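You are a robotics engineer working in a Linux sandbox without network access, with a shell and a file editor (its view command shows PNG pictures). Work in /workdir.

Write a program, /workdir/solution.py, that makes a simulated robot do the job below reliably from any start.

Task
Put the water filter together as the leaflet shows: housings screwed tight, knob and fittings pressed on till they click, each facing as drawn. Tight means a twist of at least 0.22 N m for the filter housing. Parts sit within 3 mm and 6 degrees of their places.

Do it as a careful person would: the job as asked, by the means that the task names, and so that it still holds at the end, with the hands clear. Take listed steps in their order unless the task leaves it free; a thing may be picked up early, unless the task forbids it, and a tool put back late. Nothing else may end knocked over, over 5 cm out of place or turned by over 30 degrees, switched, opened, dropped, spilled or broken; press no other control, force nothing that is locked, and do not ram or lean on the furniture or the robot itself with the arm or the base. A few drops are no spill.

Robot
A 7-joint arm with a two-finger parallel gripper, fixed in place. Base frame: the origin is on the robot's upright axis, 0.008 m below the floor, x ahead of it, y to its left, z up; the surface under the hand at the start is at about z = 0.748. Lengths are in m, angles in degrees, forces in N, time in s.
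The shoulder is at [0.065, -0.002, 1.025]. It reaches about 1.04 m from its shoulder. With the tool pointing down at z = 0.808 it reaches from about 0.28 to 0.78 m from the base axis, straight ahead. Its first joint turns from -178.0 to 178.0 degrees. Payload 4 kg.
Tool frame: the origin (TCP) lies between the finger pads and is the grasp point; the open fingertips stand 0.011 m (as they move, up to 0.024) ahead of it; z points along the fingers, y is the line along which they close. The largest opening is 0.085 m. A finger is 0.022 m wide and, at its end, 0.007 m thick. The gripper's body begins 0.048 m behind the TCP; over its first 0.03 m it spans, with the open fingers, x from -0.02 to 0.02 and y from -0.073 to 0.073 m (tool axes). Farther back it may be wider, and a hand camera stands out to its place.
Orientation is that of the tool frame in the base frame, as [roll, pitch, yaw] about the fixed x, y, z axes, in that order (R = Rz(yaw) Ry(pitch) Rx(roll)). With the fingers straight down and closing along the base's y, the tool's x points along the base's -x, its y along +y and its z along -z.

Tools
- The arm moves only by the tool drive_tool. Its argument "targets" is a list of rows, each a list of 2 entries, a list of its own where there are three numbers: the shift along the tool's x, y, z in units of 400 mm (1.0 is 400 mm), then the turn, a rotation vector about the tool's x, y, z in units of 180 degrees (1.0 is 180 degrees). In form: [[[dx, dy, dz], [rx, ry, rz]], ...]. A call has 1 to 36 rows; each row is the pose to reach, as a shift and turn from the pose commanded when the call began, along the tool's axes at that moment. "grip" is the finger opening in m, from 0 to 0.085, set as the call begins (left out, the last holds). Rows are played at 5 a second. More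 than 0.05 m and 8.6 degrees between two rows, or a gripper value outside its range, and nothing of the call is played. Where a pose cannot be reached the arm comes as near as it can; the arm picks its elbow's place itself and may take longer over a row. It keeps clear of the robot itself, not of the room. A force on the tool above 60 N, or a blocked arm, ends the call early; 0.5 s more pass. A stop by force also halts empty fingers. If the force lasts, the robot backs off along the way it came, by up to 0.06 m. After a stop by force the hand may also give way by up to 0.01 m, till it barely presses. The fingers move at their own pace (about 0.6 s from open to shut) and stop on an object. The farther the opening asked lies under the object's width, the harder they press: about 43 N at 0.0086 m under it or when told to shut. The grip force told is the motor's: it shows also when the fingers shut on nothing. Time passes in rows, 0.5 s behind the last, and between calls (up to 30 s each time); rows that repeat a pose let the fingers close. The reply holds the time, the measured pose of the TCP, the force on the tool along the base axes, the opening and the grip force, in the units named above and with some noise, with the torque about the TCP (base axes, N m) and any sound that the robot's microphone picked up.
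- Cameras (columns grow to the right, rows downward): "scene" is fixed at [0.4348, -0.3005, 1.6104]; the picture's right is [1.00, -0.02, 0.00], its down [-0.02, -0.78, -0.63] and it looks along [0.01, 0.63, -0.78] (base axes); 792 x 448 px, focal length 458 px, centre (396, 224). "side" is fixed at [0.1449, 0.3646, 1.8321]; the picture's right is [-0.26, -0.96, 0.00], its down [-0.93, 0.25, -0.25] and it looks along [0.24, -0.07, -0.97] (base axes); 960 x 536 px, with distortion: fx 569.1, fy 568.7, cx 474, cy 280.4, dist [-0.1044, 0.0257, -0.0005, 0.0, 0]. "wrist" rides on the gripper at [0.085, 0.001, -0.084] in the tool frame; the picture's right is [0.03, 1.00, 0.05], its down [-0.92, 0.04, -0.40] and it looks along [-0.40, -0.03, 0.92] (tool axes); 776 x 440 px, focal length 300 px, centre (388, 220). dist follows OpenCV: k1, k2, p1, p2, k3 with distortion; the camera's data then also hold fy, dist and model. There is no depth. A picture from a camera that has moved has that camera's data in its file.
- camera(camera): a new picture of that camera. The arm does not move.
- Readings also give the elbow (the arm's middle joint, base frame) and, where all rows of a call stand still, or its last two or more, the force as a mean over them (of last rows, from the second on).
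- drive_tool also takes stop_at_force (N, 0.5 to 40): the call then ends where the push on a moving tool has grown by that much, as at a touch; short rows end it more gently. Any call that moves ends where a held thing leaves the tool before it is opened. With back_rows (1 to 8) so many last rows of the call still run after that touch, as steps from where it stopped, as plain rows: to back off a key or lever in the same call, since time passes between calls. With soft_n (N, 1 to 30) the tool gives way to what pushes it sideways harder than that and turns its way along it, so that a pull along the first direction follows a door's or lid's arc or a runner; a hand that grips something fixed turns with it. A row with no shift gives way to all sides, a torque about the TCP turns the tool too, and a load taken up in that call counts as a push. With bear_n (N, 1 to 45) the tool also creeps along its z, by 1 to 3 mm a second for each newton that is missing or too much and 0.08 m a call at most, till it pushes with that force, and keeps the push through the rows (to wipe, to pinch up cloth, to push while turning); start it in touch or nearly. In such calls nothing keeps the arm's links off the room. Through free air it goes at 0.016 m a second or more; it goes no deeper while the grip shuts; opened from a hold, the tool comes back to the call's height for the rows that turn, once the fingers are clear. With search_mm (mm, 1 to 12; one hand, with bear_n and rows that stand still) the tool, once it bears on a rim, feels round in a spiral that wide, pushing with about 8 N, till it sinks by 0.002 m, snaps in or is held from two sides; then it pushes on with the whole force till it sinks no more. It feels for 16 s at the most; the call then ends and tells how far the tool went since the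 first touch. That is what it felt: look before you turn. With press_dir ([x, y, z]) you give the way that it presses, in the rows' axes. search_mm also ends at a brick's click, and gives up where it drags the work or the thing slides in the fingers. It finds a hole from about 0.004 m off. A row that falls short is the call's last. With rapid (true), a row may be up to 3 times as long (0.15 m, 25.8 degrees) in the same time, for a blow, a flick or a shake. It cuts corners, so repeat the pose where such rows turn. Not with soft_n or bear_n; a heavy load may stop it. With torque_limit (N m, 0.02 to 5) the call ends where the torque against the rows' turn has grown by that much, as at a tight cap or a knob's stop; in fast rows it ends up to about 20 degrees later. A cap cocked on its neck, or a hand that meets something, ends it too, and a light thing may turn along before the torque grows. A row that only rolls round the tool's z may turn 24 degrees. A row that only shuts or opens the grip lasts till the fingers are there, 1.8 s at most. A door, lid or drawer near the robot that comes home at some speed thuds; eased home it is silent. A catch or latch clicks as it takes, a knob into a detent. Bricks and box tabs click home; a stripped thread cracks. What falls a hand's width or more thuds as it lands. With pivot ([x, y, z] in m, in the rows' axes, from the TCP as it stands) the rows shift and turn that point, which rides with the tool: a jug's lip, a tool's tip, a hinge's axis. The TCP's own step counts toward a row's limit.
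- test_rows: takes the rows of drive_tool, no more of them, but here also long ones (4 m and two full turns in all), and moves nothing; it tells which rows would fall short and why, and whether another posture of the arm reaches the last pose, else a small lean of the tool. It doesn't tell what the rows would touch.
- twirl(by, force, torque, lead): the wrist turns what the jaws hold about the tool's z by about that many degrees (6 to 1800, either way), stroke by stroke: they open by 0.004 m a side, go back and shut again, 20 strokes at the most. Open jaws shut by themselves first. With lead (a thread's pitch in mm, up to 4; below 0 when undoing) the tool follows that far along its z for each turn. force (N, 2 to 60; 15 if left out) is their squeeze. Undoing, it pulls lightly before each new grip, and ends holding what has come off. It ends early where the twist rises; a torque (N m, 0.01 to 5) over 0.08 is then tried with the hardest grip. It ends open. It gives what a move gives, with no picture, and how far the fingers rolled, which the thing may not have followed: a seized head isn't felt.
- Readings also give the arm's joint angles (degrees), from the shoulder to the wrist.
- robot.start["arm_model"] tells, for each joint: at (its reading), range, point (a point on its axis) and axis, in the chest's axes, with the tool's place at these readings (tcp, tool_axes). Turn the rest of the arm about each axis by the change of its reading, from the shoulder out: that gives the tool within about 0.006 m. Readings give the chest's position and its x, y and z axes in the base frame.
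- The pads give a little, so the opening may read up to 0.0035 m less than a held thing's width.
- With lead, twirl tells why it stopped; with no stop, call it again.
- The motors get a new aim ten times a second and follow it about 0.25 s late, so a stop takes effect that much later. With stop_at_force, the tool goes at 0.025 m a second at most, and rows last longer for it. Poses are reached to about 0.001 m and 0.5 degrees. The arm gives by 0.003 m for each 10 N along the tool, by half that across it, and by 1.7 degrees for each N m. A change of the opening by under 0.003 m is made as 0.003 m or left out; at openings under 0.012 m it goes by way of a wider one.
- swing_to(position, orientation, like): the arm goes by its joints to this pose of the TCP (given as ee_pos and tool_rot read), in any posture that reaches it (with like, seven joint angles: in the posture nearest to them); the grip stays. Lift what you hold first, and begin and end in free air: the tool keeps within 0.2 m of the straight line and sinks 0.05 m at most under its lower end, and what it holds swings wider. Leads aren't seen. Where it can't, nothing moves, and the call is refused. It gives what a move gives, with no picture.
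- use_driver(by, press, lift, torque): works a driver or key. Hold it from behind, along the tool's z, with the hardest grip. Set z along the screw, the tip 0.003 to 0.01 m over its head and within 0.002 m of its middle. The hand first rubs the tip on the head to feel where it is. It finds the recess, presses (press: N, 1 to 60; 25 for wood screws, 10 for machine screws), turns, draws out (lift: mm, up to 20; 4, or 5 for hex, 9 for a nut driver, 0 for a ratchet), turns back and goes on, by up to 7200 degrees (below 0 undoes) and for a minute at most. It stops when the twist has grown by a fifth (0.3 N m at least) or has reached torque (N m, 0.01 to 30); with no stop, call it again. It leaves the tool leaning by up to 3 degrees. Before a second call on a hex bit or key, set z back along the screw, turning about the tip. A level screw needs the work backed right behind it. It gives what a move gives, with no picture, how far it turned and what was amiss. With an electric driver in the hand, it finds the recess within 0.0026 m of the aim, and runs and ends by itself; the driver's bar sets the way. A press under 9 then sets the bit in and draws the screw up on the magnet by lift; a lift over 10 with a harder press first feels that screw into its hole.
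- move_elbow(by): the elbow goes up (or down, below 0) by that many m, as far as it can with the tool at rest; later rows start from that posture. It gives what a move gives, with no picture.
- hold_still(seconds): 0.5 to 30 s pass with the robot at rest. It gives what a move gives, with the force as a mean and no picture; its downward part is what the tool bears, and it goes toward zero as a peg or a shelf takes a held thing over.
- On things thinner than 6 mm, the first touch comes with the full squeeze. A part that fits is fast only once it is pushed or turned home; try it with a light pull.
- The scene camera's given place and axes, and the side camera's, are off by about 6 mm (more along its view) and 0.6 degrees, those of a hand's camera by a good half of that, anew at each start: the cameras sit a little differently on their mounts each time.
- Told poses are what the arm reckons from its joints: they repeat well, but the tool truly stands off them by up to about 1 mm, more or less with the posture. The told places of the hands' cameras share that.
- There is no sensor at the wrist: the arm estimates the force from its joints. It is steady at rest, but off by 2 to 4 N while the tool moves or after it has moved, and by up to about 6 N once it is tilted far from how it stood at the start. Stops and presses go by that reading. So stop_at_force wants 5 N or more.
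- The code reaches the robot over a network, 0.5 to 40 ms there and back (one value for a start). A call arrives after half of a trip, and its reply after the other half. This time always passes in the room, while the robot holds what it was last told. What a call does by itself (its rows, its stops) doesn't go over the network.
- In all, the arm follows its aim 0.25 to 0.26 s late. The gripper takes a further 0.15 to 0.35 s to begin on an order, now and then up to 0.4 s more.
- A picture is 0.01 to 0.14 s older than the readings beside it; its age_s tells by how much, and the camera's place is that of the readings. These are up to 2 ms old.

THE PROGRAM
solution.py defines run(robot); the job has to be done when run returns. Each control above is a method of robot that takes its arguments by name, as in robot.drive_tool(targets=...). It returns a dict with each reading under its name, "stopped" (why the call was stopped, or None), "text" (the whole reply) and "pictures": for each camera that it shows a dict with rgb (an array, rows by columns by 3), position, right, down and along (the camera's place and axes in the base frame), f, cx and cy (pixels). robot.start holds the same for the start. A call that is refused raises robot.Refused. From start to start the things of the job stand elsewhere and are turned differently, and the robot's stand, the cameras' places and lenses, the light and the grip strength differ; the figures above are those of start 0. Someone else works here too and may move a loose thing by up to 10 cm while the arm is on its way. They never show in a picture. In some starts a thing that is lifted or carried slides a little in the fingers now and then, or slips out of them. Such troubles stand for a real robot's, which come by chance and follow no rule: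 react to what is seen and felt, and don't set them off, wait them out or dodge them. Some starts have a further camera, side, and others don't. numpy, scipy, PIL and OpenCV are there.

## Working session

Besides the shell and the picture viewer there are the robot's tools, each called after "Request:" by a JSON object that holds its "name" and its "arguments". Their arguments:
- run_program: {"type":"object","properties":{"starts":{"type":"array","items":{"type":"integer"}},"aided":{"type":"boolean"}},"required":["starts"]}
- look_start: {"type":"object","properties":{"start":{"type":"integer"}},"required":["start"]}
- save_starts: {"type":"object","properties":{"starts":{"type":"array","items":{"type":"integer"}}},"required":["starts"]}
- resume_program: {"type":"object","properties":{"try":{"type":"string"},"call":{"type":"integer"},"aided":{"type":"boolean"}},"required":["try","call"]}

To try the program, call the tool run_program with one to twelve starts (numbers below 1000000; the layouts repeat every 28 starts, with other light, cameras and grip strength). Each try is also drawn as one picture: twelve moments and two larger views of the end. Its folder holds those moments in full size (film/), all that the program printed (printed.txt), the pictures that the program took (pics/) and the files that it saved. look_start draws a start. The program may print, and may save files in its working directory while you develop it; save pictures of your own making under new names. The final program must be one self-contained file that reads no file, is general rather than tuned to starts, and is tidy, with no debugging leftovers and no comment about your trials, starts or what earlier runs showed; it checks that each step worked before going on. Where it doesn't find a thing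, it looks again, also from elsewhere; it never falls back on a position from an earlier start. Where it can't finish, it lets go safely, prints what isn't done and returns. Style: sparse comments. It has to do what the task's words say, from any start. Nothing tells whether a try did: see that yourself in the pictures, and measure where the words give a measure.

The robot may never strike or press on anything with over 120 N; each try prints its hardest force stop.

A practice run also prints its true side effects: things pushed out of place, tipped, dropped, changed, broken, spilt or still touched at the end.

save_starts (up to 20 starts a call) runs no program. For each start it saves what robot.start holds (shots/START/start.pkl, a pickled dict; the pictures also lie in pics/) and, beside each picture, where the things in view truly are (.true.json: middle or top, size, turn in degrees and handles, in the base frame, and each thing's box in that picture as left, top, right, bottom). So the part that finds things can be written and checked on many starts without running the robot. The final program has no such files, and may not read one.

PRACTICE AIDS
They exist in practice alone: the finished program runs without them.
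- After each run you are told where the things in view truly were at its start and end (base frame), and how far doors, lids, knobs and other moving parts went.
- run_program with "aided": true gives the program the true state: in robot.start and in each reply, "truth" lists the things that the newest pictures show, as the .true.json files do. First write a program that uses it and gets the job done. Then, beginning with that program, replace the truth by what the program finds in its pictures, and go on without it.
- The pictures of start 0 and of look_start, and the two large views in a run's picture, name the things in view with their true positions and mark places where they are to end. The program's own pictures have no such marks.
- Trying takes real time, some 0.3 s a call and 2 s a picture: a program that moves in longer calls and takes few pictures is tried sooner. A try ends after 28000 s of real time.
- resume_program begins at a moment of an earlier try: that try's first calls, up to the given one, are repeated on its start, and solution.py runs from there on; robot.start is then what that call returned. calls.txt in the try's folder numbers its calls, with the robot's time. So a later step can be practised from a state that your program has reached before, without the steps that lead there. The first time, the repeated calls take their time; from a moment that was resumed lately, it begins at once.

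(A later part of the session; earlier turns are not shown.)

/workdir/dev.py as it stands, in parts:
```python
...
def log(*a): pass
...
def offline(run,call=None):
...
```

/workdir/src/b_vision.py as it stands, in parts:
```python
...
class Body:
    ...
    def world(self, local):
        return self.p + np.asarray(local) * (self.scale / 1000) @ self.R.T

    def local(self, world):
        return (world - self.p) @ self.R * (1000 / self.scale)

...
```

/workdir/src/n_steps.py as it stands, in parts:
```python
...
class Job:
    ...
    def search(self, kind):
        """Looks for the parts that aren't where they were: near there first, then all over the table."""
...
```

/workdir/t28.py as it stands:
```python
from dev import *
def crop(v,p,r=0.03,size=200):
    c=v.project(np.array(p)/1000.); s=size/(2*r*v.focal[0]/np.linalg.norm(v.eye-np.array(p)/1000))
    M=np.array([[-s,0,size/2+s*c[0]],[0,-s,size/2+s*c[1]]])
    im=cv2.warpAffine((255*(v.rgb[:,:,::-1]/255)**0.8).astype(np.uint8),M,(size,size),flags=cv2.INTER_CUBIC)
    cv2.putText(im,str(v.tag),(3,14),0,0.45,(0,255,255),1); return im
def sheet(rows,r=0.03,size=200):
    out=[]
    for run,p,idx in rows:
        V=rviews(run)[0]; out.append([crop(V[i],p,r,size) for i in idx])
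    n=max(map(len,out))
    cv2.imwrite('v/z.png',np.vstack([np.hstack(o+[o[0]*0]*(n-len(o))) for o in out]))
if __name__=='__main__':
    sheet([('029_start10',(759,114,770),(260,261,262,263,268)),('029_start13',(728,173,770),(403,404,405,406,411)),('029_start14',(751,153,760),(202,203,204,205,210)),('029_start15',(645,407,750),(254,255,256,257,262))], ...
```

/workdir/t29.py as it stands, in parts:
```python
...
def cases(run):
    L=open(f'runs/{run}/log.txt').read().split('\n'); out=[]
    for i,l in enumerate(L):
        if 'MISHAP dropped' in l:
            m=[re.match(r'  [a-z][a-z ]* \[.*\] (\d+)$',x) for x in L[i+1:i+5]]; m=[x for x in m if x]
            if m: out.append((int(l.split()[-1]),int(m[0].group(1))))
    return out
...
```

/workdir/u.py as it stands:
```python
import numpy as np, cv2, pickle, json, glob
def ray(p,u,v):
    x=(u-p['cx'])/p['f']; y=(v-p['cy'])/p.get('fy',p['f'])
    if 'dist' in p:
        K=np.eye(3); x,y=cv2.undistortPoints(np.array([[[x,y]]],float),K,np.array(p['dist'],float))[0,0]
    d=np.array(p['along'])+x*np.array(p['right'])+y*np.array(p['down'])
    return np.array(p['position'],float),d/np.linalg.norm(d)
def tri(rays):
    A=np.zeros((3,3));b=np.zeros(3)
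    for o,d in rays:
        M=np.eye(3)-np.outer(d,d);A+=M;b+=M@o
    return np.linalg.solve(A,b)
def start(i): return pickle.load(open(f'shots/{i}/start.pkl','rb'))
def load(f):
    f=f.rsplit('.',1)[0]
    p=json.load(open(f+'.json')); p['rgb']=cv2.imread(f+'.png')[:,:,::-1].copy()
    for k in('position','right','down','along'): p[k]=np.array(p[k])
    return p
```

Request:
{"name": "run_program", "arguments": {"starts": [16,17,19,20], "aided": true}}

```text
start 16: the program ran to its end; ended at 4859 s after 2067 calls; force stops 10, the hardest at 71 N; side effects: wf gauge on the floor; picture: runs/030_start16/film.png
truly, at the start (base frame, m): filter base middle [0.452, 0.33, 0.757], turned -59.0 degrees; sealing ring middle [0.372, 0.758, 0.759], turned -156.0 degrees; core tube middle [0.292, 0.693, 0.808], turned 112.0 degrees; white sediment cartridge middle [0.269, 0.509, 0.802], turned 140.0 degrees; sealing ring middle [0.416, 0.685, 0.759], turned 31.0 degrees; core tube middle [0.329, 0.627, 0.808], turned -32.0 degrees; black carbon cartridge middle [0.203, 0.65, 0.802], turned 123.0 degrees; sealing ring middle [0.453, 0.617, 0.759], turned -129.0 degrees; core tube middle [0.337, 0.546, 0.808], turned -50.0 degrees; orange ceramic cartridge middle [0.253, 0.574, 0.802], turned -37.0 degrees; valve core middle [0.66, 0.096, 0.771], turned 30.0 degrees; filter housing middle [0.527, 0.116, 0.809], turned 178.0 degrees; filter housing middle [0.549, 0.046, 0.809], turned 9.0 degrees; filter housing middle [0.605, -0.015, 0.809], turned -166.0 degrees; hose elbow middle [0.695, 0.209, 0.774], turned -60.0 degrees; pressure gauge middle [0.606, 0.151, 0.783], turned -171.0 degrees
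truly, at the end (base frame, m): filter base middle [0.454, 0.332, 0.757], turned -59.0 degrees; sealing ring middle [0.522, 0.273, 0.765], turned 46.0 degrees; core tube middle [0.523, 0.274, 0.821], turned -104.0 degrees; white sediment cartridge middle [0.436, 0.419, 0.816], turned -110.0 degrees; sealing ring middle [0.479, 0.348, 0.765], turned -124.0 degrees; core tube middle [0.479, 0.347, 0.821], turned 129.0 degrees; black carbon cartridge middle [0.479, 0.346, 0.816], turned -84.0 degrees; sealing ring middle [0.435, 0.419, 0.765], turned -80.0 degrees; core tube middle [0.435, 0.42, 0.821], turned 117.0 degrees; orange ceramic cartridge middle [0.523, 0.274, 0.816], turned -146.0 degrees; valve core middle [0.439, 0.274, 0.785], turned -122.0 degrees; filter housing middle [0.435, 0.42, 0.828], turned 13.0 degrees; filter housing middle [0.479, 0.347, 0.828], turned -47.0 degrees; filter housing middle [0.522, 0.274, 0.828], turned 73.0 degrees; hose elbow middle [0.621, 0.338, 0.741], turned 27.0 degrees; pressure gauge middle [0.79, 0.012, 0.009], turned 110.0 degrees
sealing ring: it slipped from the fingers
filter housing: dropped
valve core: dropped
valve core: it isn't where it was
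knob: dropped
pressure gauge: dropped
pressure gauge: it isn't where it was
pressure gauge: the way to it was blocked
pressure gauge: the way to it was blocked
pressure gauge: the way to it was blocked
pressure gauge: the way to it was blocked
pressure gauge: the way to it was blocked
pressure gauge: the way to it was blocked
pressure gauge: the way to it was blocked
pressure gauge: the way to it was blocked
pressure gauge: the way to it was blocked
pressure gauge: the way to it was blocked
pressure gauge: the way to it was blocked
pressure gauge: the way to it was blocked
FAILURE the pressure gauge couldn't be put on
spout: dropped
spout: it isn't where it was
spout: it isn't where it was
spout: it isn't where it was
spout: it isn't where it was
spout: it isn't where it was
spout: it isn't where it was
spout: it isn't where it was
spout: it isn't where it was
spout: it isn't where it was
spout: it isn't where it was
FAILURE the spout can't be gripped where it is
hose elbow: dropped
FAILURE the hose elbow couldn't be put on
The water filter is put together.

start 17: the program ran to its end; ended at 3355 s after 1532 calls; force stops 4, the hardest at 70 N; side effects: wf valve was dropped, not set down; picture: runs/030_start17/film.png
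truly, at the start (base frame, m): filter base middle [0.32, 0.49, 0.758], turned -42.0 degrees; sealing ring middle [0.066, 0.812, 0.76], turned -141.0 degrees; core tube middle [-0.006, 0.694, 0.809], turned -88.0 degrees; white sediment cartridge middle [0.019, 0.589, 0.803], turned 95.0 degrees; sealing ring middle [0.136, 0.766, 0.76], turned -126.0 degrees; core tube middle [0.058, 0.653, 0.809], turned 143.0 degrees; black carbon cartridge middle [-0.06, 0.618, 0.803], turned -150.0 degrees; sealing ring middle [0.216, 0.722, 0.76], turned -122.0 degrees; core tube middle [0.14, 0.606, 0.809], turned -94.0 degrees; orange ceramic cartridge middle [0.084, 0.555, 0.803], turned -49.0 degrees; valve core middle [0.596, 0.348, 0.77], turned -49.0 degrees; filter housing middle [0.449, 0.31, 0.81], turned 122.0 degrees; filter housing middle [0.493, 0.252, 0.81], turned -141.0 degrees; filter housing middle [0.561, 0.2, 0.81], turned 38.0 degrees; hose elbow middle [0.614, 0.443, 0.775], turned -50.0 degrees; pressure gauge middle [0.546, 0.388, 0.786], turned -50.0 degrees
truly, at the end (base frame, m): filter base middle [0.32, 0.491, 0.758], turned -42.0 degrees; sealing ring middle [0.403, 0.455, 0.766], turned -132.0 degrees; core tube middle [0.403, 0.456, 0.823], turned -41.0 degrees; white sediment cartridge middle [0.275, 0.57, 0.817], turned -179.0 degrees; sealing ring middle [0.275, 0.57, 0.766], turned -75.0 degrees; core tube middle [0.339, 0.513, 0.823], turned -58.0 degrees; black carbon cartridge middle [0.339, 0.513, 0.817], turned -11.0 degrees; sealing ring middle [0.339, 0.513, 0.766], turned -82.0 degrees; core tube middle [0.275, 0.57, 0.823], turned 65.0 degrees; orange ceramic cartridge middle [0.403, 0.455, 0.817], turned 110.0 degrees;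 valve core middle [0.569, 0.38, 0.76], turned -141.0 degrees; filter housing middle [0.275, 0.57, 0.829], turned -147.0 degrees; filter housing middle [0.339, 0.513, 0.829], turned 27.0 degrees; filter housing middle [0.403, 0.456, 0.829], turned -167.0 degrees; hose elbow middle [0.544, 0.453, 0.752], turned 150.0 degrees; pressure gauge middle [0.552, 0.521, 0.75], turned -147.0 degrees
filter housing: dropped
filter housing: it slipped from the fingers
valve core: dropped
FAILURE the valve core can't be gripped where it is
knob: dropped
FAILURE the knob didn't click
pressure gauge: dropped
pressure gauge: it faces the other way
pressure gauge: it isn't where it was
pressure gauge: it faces the other way
pressure gauge: it isn't where it was
pressure gauge: it isn't where it was
pressure gauge: it isn't where it was
pressure gauge: it isn't where it was
pressure gauge: the way to it was blocked
pressure gauge: the way to it was blocked
pressure gauge: the way to it was blocked
pressure gauge: the way to it was blocked
pressure gauge: the way to it was blocked
pressure gauge: the way to it was blocked
FAILURE the pressure gauge couldn't be put on
spout: dropped
hose elbow: dropped
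hose elbow: the grip missed it
hose elbow: the grip missed it
hose elbow: the grip missed it
hose elbow: the grip missed it
hose elbow: the grip missed it
hose elbow: the grip missed it
hose elbow: the grip missed it
hose elbow: the grip missed it
hose elbow: the grip missed it
hose elbow: the grip missed it
hose elbow: the grip missed it
hose elbow: the grip missed it
hose elbow: the grip missed it
FAILURE the hose elbow couldn't be put on
The water filter is put together.

start 19: the program ran to its end; ended at 3674 s after 1763 calls; force stops 0; side effects: none; picture: runs/030_start19/film.png
truly, at the start (base frame, m): filter base middle [0.374, 0.447, 0.769], turned -30.0 degrees; sealing ring middle [0.163, 0.795, 0.771], turned -110.0 degrees; core tube middle [0.091, 0.726, 0.818], turned 136.0 degrees; white sediment cartridge middle [0.021, 0.628, 0.813], turned -92.0 degrees; sealing ring middle [0.228, 0.747, 0.771], turned 50.0 degrees; core tube middle [0.173, 0.663, 0.818], turned 6.0 degrees; black carbon cartridge middle [0.092, 0.603, 0.813], turned -125.0 degrees; sealing ring middle [0.288, 0.694, 0.771], turned -138.0 degrees; core tube middle [0.205, 0.603, 0.818], turned -67.0 degrees; orange ceramic cartridge middle [0.146, 0.551, 0.813], turned 120.0 degrees; valve core middle [0.612, 0.253, 0.781], turned 59.0 degrees; filter housing middle [0.497, 0.167, 0.82], turned -150.0 degrees; filter housing middle [0.568, 0.15, 0.82], turned -136.0 degrees; filter housing middle [0.647, 0.117, 0.82], turned 47.0 degrees; hose elbow middle [0.603, 0.352, 0.786], turned -28.0 degrees; pressure gauge middle [0.548, 0.254, 0.795], turned 126.0 degrees
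truly, at the end (base frame, m): filter base middle [0.375, 0.449, 0.769], turned -31.0 degrees; sealing ring middle [0.39, 0.473, 0.777], turned 109.0 degrees; core tube middle [0.46, 0.43, 0.831], turned -16.0 degrees; white sediment cartridge middle [0.319, 0.515, 0.826], turned -3.0 degrees; sealing ring middle [0.459, 0.43, 0.777], turned -155.0 degrees; core tube middle [0.32, 0.515, 0.831], turned 174.0 degrees; black carbon cartridge middle [0.389, 0.473, 0.826], turned 93.0 degrees; sealing ring middle [0.319, 0.516, 0.777], turned 81.0 degrees; core tube middle [0.39, 0.472, 0.831], turned -167.0 degrees; orange ceramic cartridge middle [0.46, 0.431, 0.826], turned -2.0 degrees; valve core middle [0.389, 0.392, 0.796], turned -56.0 degrees; filter housing middle [0.32, 0.515, 0.837], turned -30.0 degrees; filter housing middle [0.39, 0.473, 0.837], turned 161.0 degrees; filter housing middle [0.46, 0.43, 0.837], turned -27.0 degrees; hose elbow middle [0.249, 0.478, 0.799], turned -32.0 degrees; pressure gauge middle [0.319, 0.435, 0.81], turned -32.0 degrees
filter housing: dropped
filter housing: dropped
filter housing: dropped
valve core: dropped
knob: dropped
pressure gauge: dropped
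pressure gauge: it faces the other way
spout: dropped
spout: it doesn't go on
spout: it doesn't go on
spout: it doesn't go on
spout: it isn't where it was
spout: it isn't where it was
spout: the grip missed it
spout: it isn't where it was
spout: it isn't where it was
spout: it isn't where it was
spout: it isn't where it was
spout: it isn't where it was
spout: the grip missed it
FAILURE the spout couldn't be put on
hose elbow: dropped
hose elbow: it isn't where it was
hose elbow: it isn't where it was
The water filter is put together.

start 20: the program ran to its end; ended at 3583 s after 1537 calls; force stops 0; side effects: none; picture: runs/030_start20/film.png
truly, at the start (base frame, m): filter base middle [0.429, 0.376, 0.758], turned -38.0 degrees; sealing ring middle [0.304, 0.792, 0.76], turned -148.0 degrees; core tube middle [0.182, 0.734, 0.81], turned -166.0 degrees; white sediment cartridge middle [0.183, 0.598, 0.805], turned 78.0 degrees; sealing ring middle [0.351, 0.711, 0.76], turned -126.0 degrees; core tube middle [0.233, 0.664, 0.81], turned 56.0 degrees; black carbon cartridge middle [0.204, 0.513, 0.805], turned -170.0 degrees; sealing ring middle [0.395, 0.642, 0.76], turned -130.0 degrees; core tube middle [0.274, 0.587, 0.81], turned 5.0 degrees; orange ceramic cartridge middle [0.149, 0.663, 0.805], turned -128.0 degrees; valve core middle [0.621, 0.152, 0.771], turned 151.0 degrees; filter housing middle [0.493, 0.136, 0.812], turned 78.0 degrees; filter housing middle [0.53, 0.066, 0.812], turned -158.0 degrees; filter housing middle [0.595, -0.015, 0.812], turned -51.0 degrees; hose elbow middle [0.675, 0.256, 0.776], turned -57.0 degrees; pressure gauge middle [0.599, 0.208, 0.787], turned -57.0 degrees
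truly, at the end (base frame, m): filter base middle [0.431, 0.375, 0.758], turned -38.0 degrees; sealing ring middle [0.518, 0.345, 0.766], turned 161.0 degrees; core tube middle [0.518, 0.345, 0.824], turned 17.0 degrees; white sediment cartridge middle [0.381, 0.453, 0.818], turned -160.0 degrees; sealing ring middle [0.449, 0.399, 0.766], turned 102.0 degrees; core tube middle [0.381, 0.453, 0.824], turned -132.0 degrees; black carbon cartridge middle [0.449, 0.4, 0.818], turned 101.0 degrees; sealing ring middle [0.381, 0.453, 0.766], turned 20.0 degrees; core tube middle [0.449, 0.399, 0.824], turned -113.0 degrees; orange ceramic cartridge middle [0.517, 0.344, 0.818], turned 134.0 degrees; valve core middle [0.439, 0.314, 0.787], turned -93.0 degrees; filter housing middle [0.381, 0.453, 0.831], turned -9.0 degrees; filter housing middle [0.449, 0.399, 0.831], turned -104.0 degrees; filter housing middle [0.518, 0.345, 0.831], turned -10.0 degrees; hose elbow middle [0.669, 0.466, 0.756], turned -131.0 degrees; pressure gauge middle [0.591, 0.29, 0.744], turned 102.0 degrees
orange cartridge: it isn't where it was
filter housing: dropped
filter housing: dropped
valve core: dropped
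knob: it isn't where it was
knob: dropped
spout: dropped
spout: it isn't where it was
spout: the grip missed it
spout: it isn't where it was
spout: it isn't where it was
FAILURE the spout can't be gripped where it is
pressure gauge: dropped
pressure gauge: the grip missed it
pressure gauge: the grip missed it
pressure gauge: it faces the other way
pressure gauge: it faces the other way
pressure gauge: it faces the other way
pressure gauge: it faces the other way
pressure gauge: it faces the other way
pressure gauge: the grip missed it
pressure gauge: the grip missed it
pressure gauge: the grip missed it
pressure gauge: the grip missed it
pressure gauge: the grip missed it
pressure gauge: it faces the other way
FAILURE the pressure gauge couldn't be put on
hose elbow: dropped
hose elbow: the grip missed it
hose elbow: it isn't where it was
hose elbow: it isn't where it was
hose elbow: it isn't where it was
hose elbow: it isn't where it was
hose elbow: it isn't where it was
FAILURE the hose elbow can't be gripped where it is
The water filter is put together.
```

```bash
cd /workdir; grep -n "stopped\|blocked" runs/030_start1[67]/log.txt | grep -v "touch\|MISHAP" | cut -c6-260 | awk '{k=$3 $4 $NF $(NF-1)} c[k]++<2' | head -12
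```

```text
030_start16/log.txt:72:the way to the base was blocked e 0.0 0.0 0.0 F -1.9 1.1 0.9 w 0.0 39.1 heard: thud stopped in row 8: the held thing left the tool
030_start16/log.txt:73:lost e 0.0 0.0 0.0 F -1.9 1.1 0.9 w 0.0 39.1 heard: thud stopped in row 8: the held thing left the tool
030_start16/log.txt:221:     1293 T -0.19 e 0.0 0.0 0.0 F 0.2 1.7 2.3 w 54.8 19.4 stopped in row 6: the torque grew by the amount asked
030_start16/log.txt:268:     1295 T -0.21 e 0.0 0.0 0.0 F 0.8 -0.4 2.0 w 54.8 19.8 stopped in row 7: the torque grew by the amount asked
030_start16/log.txt:327:     1298 T -0.42 e 0.0 0.0 0.0 F 1.0 0.0 0.3 w 54.0 17.2 stopped in row 6: the torque grew by the amount asked
030_start16/log.txt:447:the way to it was blocked e 0.0 0.0 0.0 F 1.6 3.8 1.1 w 30.7 0.1 stops so far: 1, the hardest at 64 N stopped in row 30: the force on the tool passed its limit at 64 N (the readings are from after the stop)
030_start16/log.txt:459:the way to it was blocked e 0.0 0.0 0.0 F -0.2 2.4 1.9 w 30.7 0.1 stops so far: 2, the hardest at 64 N stopped in row 28: the force on the tool passed its limit at 64 N (the readings are from after the stop)
030_start16/log.txt:519:the way to it was blocked e 0.0 0.0 0.0 F -1.7 0.8 0.3 w 31.1 0.1 the forearm leant on something, up to 67 N hardest press of base, trunk or arm so far: 66 N stops so far: 7, the hardest at 71 N stopped in row 24: the arm was block
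030_start16/log.txt:531:the way to it was blocked e 0.0 0.0 0.0 F -0.8 1.3 0.0 w 31.1 0.0 hardest press of base, trunk or arm so far: 66 N stops so far: 8, the hardest at 71 N stopped in row 27: the force on the tool passed its limit at 64 N (the readings
030_start16/log.txt:543:the way to it was blocked e 0.0 0.0 0.0 F -0.5 1.0 -1.5 w 30.7 0.1 hardest press of base, trunk or arm so far: 66 N stops so far: 9, the hardest at 71 N stopped in row 28: the force on the tool passed its limit at 62 N (the reading
030_start16/log.txt:555:the way to it was blocked e 0.0 0.0 0.0 F -1.3 -0.2 0.0 w 31.4 0.1 hardest press of base, trunk or arm so far: 66 N stops so far: 10, the hardest at 71 N stopped in row 32: the force on the tool passed its limit at 60 N (the readin
030_start16/log.txt:567:the way to it was blocked e 0.0 0.0 0.0 F -1.3 3.9 0.9 w 31.1 0.1 hardest press of base, trunk or arm so far: 66 N stops so far: 11, the hardest at 71 N stopped in row 28: the arm was blocked (hand on something outside)
```

```bash
cd /workdir && cat > loc.py <<'E'
# loc.py run name : the story of one step, places in the base's frame
from dev import *
import re
run=sys.argv[1]; c=offline(run).cell; on=False; out=[]
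for l in open(f'runs/{run}/log.txt'):
    w=l.split()
    if l[0]!=' ' and ' call ' in l: on=re.search(sys.argv[2],l); out+=['\n'+l.strip()]*bool(on); continue
    if not on or not w: continue
    m=re.match(r' +\((-?\d+),(-?\d+),([\d.]+) y(-?\d+) t([\d.]+)\)',l)
    if m: out.append('(%d,%d,%d t%d)'%(*c.base.local(np.array(m.groups()[:3],float)/1000),float(m.group(5))))
    elif re.match(r'  [a-z][a-z ]* \[.*\] \d+$',l): out.append('\n '+w[0][:3]+l[l.index('['):].strip().replace(' ','').replace('0.','.'))
    elif w[0]=='plan': out.append('plan'+w[1]+'/'+l.split('(')[1].split(',')[1].strip()+'A'*(l.count('(')>3))
    elif w[0]=='look': out.append('L%s=%s'%(w[1],w[-1][1:]))
    elif w[0]=='dial': out.append('d%s:%s'%(w[1],w[2])) if len(sys.argv)>4 else 0
    elif w[0]=='grip': out.append('w'+w[w.index('w')+1])
    elif w[0]=='touch': out.append('touch'+w[1])
    elif w[0]=='set': out.append('set'+w[2])
    elif w[0]=='down': out.append('.')
    elif w[0]=='MISHAP': out.append('!'+''.join(w[-2:]))
print('\n'.join(' '.join(out).replace(' .','.').split('\n')[1:int(sys.argv[3])+2]))
E
python loc.py 030_start16 gauge 5; python loc.py 030_start17 gauge 9; python loc.py 030_start20 gauge 5 1; python loc.py 030_start16 spout 4;python loc.py 030_start19 spout 6; python loc.py 030_start20 spout 5; for s in 16 17 19 20; do python loc.py 030_start$s elbow 4; done; python loc.py 030_start17 valve 3
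```

```text
pressure gauge 1428.7 call 755 plan0.62/8 L142=.86 L143=.89 w40.3 !dropped770 
 pre[.13,.13,.12]147 
 pre[.25,.24,.23]159 (565,-214,15 t0) plan1.56/0 L160=.03 !was820 
 pre[.28,.28,.26]164 (677,-375,41 t90) plan2.99/90A !blocked846 
 pre[.35,.35,.28]172 (700,-368,55 t87) plan2.97/90A !blocked872 
 pre[.32,.32,.29]180 (690,-359,53 t91) plan4.74/90A !blocked897 
pressure gauge 1131.8 call 647 plan1.29/8 L116=.84 L117=.85 w40.3 !dropped663 
 pre[.37,.34,.31]121 (151,205,14 t85) plan5.49/78A L126=.63 L127=.62 !way689 plan7.33/40 L132=.65 L133=.39 !was704 
 pre[.25,.25,.22]137 (149,205,17 t88) plan5.89/66A L142=.57 L143=.47 !way731 plan8.63/40 L148=.56 L149=.38 !was746 
 pre[.16,.15,.15]153 
 pre[.22,.19,.19]165 (-151,0,33 t84) plan5.12/90A L170=.25 !was802 
 pre[.17,.15,.11]174 
 pre[.21,.17,.17]186 (-118,-194,15 t0) plan0.55/8 L187=.12 !was850 
 pre[.14,.13,.13]191 
 pre[.19,.16,.15]203 
 pre[.3,.23,.23]215 (515,-227,15 t0) plan0.29/8 L216=.15 !was934 
pressure gauge 1685.7 call 795 plan1.73/16 L171=.89 L172=.85 d0.7:3.95 w41.6 !dropped810 
 pre[.49,.46,.4]176 d-0.75:11.95 d-0.93:6.87 d-1.0:1.24 d-0.91:7.34 (191,55,7 t91) plan4.23/102A L181=.66 L182=.81 d0.74:8.92 touch13.9 !it840 
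 pre[.47,.47,.4]186 d-0.97:8.35 d-0.95:4.75 d-0.85:10.01 d-0.88:7.47 (191,55,7 t91) plan5.02/102A L191=.67 L192=.82 d0.74:10.64 touch6.1 !it870 
 pre[.47,.47,.41]196 d-0.98:7.29 d-0.95:5.38 d-0.85:10.82 d-0.87:6.74 (191,56,5 t89) plan6.84/90A L201=.62 L202=.81 d0.83:10.35 !way897 plan16.7/90A L207=.7 L208=.55 d-0.83:8.35 !way912 plan15.89/90A L213=.56 L214=.79 d0.84:9.69 !way929 plan24.27/102A L219=.72 L220=.6 d-0.73:10.36 !way944 plan22.32/90A L225=.62 L226=.73 d0.84:10.9 !way959 plan15.92/-102A L231=.62 L232=.51 d-0.94:1.32 touch14.1 !it979 
 pre[.49,.49,.41]236 d-0.81:9.57 d-0.96:3.94 d-1.0:5.39 d-0.94:5.6 (191,55,9 t93) plan8.11/-114A L241=.74 L242=.74 d0.94:5.62 touch13.9 !it1011 
 pre[.47,.47,.39]246 d-0.8:10.66 d-0.96:3.8 d-1.0:5.45 d-0.94:5.7 (192,54,9 t94) plan10.69/-114A L251=.51 L252=.71 d0.97:2.32 touch13.8 !it1043 
spout 2335.8 call 1119 plan0.6/0 L257=.74 L258=.68 w8.9 !dropped1133 
 spo[.36,.36,.35]262 (334,100,9 t86) plan4.33/78A L267=.55 L268=.45 !was1158 
 spo[.31,.31,.29]272 (341,98,35 t96) plan2.34/48 L273=.47 L274=.44 !was1176 
 spo[.22,.22,.18]278 (336,102,32 t96) plan5.95/56 L279=.54 L280=.38 !was1193 
 spo[.14,.14,.11]284 (335,101,31 t96) plan3.72/90A L289=.4 !was1219 
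spout 1421.5 call 766 plan0.6/0 L139=.78 L140=.85 w8.4 !dropped781 
 spo[.29,.29,.26]144 (405,-41,26 t97) plan3.17/90A L149=.51 L150=.71 w19.2 set-1.6 
 spo[.34,.34,.31]154 (39,194,7 t90) plan2.78/48 L155=.67 L156=.55 w19.6............................... !on918 set-1.0 
 spo[.31,.31,.31]165 (38,194,4 t92) plan6.99/48 L170=.53 L171=.61 w19.6............................... !on1035 set-0.0 
 spo[.33,.33,.3]180 (42,191,4 t88) plan3.99/48 L181=.53 L182=.66 w19.6............................... !on1142 set0.3 
 spo[.34,.34,.3]191 (42,186,12 t92) plan1.55/48 L192=.5 L193=.43 !was1166 
 spo[.2,.2,.18]197 (42,187,13 t93) plan2.54/48 L198=.63 L199=.39 !was1183 
spout 1237.5 call 654 plan0.6/0 L126=.76 L127=.72 w8.9 !dropped669 
 spo[.28,.28,.27]131 (354,-30,15 t87) plan1.4/48 L132=.43 !was684 
 spo[.16,.16,.16]136 (349,-25,10 t87) plan1.94/40 L137=.57 L138=.62 !it701 
 spo[.17,.17,.16]142 (347,-24,15 t91) plan2.91/40 L143=.49 L144=.41 !was719 
 spo[.16,.16,.13]148 (356,-32,33 t95) plan1.4/48 L149=.5 L150=.3 !was737 
 spo[.07,.07,.07]154 
hose elbow 3550.9 call 1521 plan1.78/32 L396=.78 L397=.72 w19.2 !dropped1535 
 hos[.12,.12,.11]401 
 hos[.51,.51,.5]413 (3,121,8 t89) plan8.45/126A L418=.97 L419=.86 w19.2 set-1.7 
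 hos[.31,.31,.24]423 (50,161,8 t90) plan4.3/90A L428=.75 L429=.55 w18.9 set2.5 
 hos[.51,.51,.39]433 (-65,153,8 t90) plan3.3/90A L438=.86 L439=.85 w19.2 set-1.4 
hose elbow 2340.6 call 1128 plan2.22/32 L276=.81 L277=.66 w19.2 !dropped1142 
 hos[.42,.42,.31]281 (174,93,9 t91) plan5.89/-78A L286=.84 L287=.86 touch14.1 !it1171 
 hos[.39,.39,.25]291 (174,93,8 t90) plan6.23/78A L296=.85 L297=.75 touch14.0 !it1202 
 hos[.39,.39,.28]301 (175,94,8 t90) plan5.57/-90A L306=.88 L307=.83 touch14.0 !it1231 
 hos[.39,.39,.22]311 (175,94,8 t90) plan6.11/90A L316=.78 L317=.71 touch13.2 !it1262 
hose elbow 3091.8 call 1495 plan5.19/24 L309=.8 L310=.74 w43.6 !dropped1509 
 hos[.5,.5,.34]314 (261,72,23 t91) plan1.87/90A L319=.95 L320=.88 w18.4 set-0.3 
 hos[.32,.32,.31]324 (60,180,7 t87) plan4.89/78A L329=.8 L330=.67 w18.0 set11.7 
 hos[.51,.51,.35]334 (29,146,8 t91) plan1.98/90A L339=.97 L340=.81 w18.4 set0.3 
 hos[.3,.3,.3]344 (102,193,4 t88) plan5.66/78A L349=.61 L350=.39 !was1654 
hose elbow 2510.9 call 1133 plan2.24/32 L283=.79 L284=.71 w20.1 !dropped1148 
 hos[.16,.16,.16]288 
 hos[.33,.33,.24]300 (126,225,3 t80) plan6.05/66A L305=.59 L306=.46 w12.5 !it1213 
 hos[.23,.23,.22]310 (160,191,5 t90) plan6.56/54A L315=.51 L316=.12 !was1240 
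 hos[.15,.15,.15]320 
valve core 959.6 call 553 plan1.49/8 L96=.85 L97=.87 w20.5 !dropped567 
 val[.31,.31,.3]101 (269,80,22 t88)
```

```bash
cd /workdir && cat >> t28.py <<'E'
def lsheet(rows,**k):
    sheet([(r,offline(r).cell.base.world(p)*1000,i) for r,p,i in rows],**k)
E
python -c "
from t28 import *
lsheet([('030_start17',(151,205,14),(119,121,126,127,133)),('030_start20',(191,55,7),(174,176,181,182,208)),('030_start16',(334,100,15),(260,262,267,268,274)),('030_start19',(39,194,7),(152,154,155,156,193)),('030_start17',(174,93,9),(279,281,286,287)),('030_start17',(269,80,22),(98,99,100,101))],r=0.09,size=180)"; grep -A14 "look 156" runs/030_start19/log.txt | cut -c1-110
```

```text
   look 156 0.0,0.9,-0.3/-0.1,-0.6,-0.4 0.55
   grip e -0.2 -0.1 0.2 F -0.9 -0.5 -0.4 w 19.6 37.1
refused [0.43696615 0.33839361 0.96093146] [  28.69433037   16.3492521     0.          129.89504617 -113.98815
   24.04768847  -42.88634091]
     held -0.8,-0.4,-0.2/0.1,0.1,-0.2 0.85 0.3,-0.3,-2.3/-0.4,-0.1,-0.6 0.87
   base 157 [-0.3 -0. ] 0.0 0.93 [ -53.2 -156. ]
     held 0.2,0.1,-0.1/0.0,0.1,-0.1 0.88 0.2,0.1,-0.2/-0.0,0.1,-0.1 0.85
   base 158 [0.1 0.1] -0.0 0.9 [ -38.2 -145.3]
   down [0. 0.] 43.9 e 0.0 0.0 0.0 F 0.3 0.8 0.1 w 19.6 36.7 stopped in row 3: touch
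     held 0.0,-0.2,-0.2/0.0,0.2,-0.1 0.88 0.3,-0.2,-0.8/0.1,0.1,-0.1 0.95
   base 159 [ 0.1 -0.1] -0.0 0.91 [ -38.5 -145.1]
   down [0.7 0. ] 44.0 e 0.0 0.0 0.0 F -0.4 2.4 0.4 w 19.6 36.5 stopped in row 3: touch
   down [0.4 0.6] 43.7 e 0.0 0.0 0.0 F -0.3 1.6 0.0 w 19.6 36.6 stopped in row 3: touch
   down [-0.3  0.6] 43.7 e 0.0 0.0 0.0 F 1.0 1.0 -1.2 w 19.6 36.9 stopped in row 3: touch
   down [-0.7  0. ] 43.8 e 0.0 0.0 0.0 F -0.5 1.8 -1.6 w 19.6 36.3 stopped in row 3: touch
```

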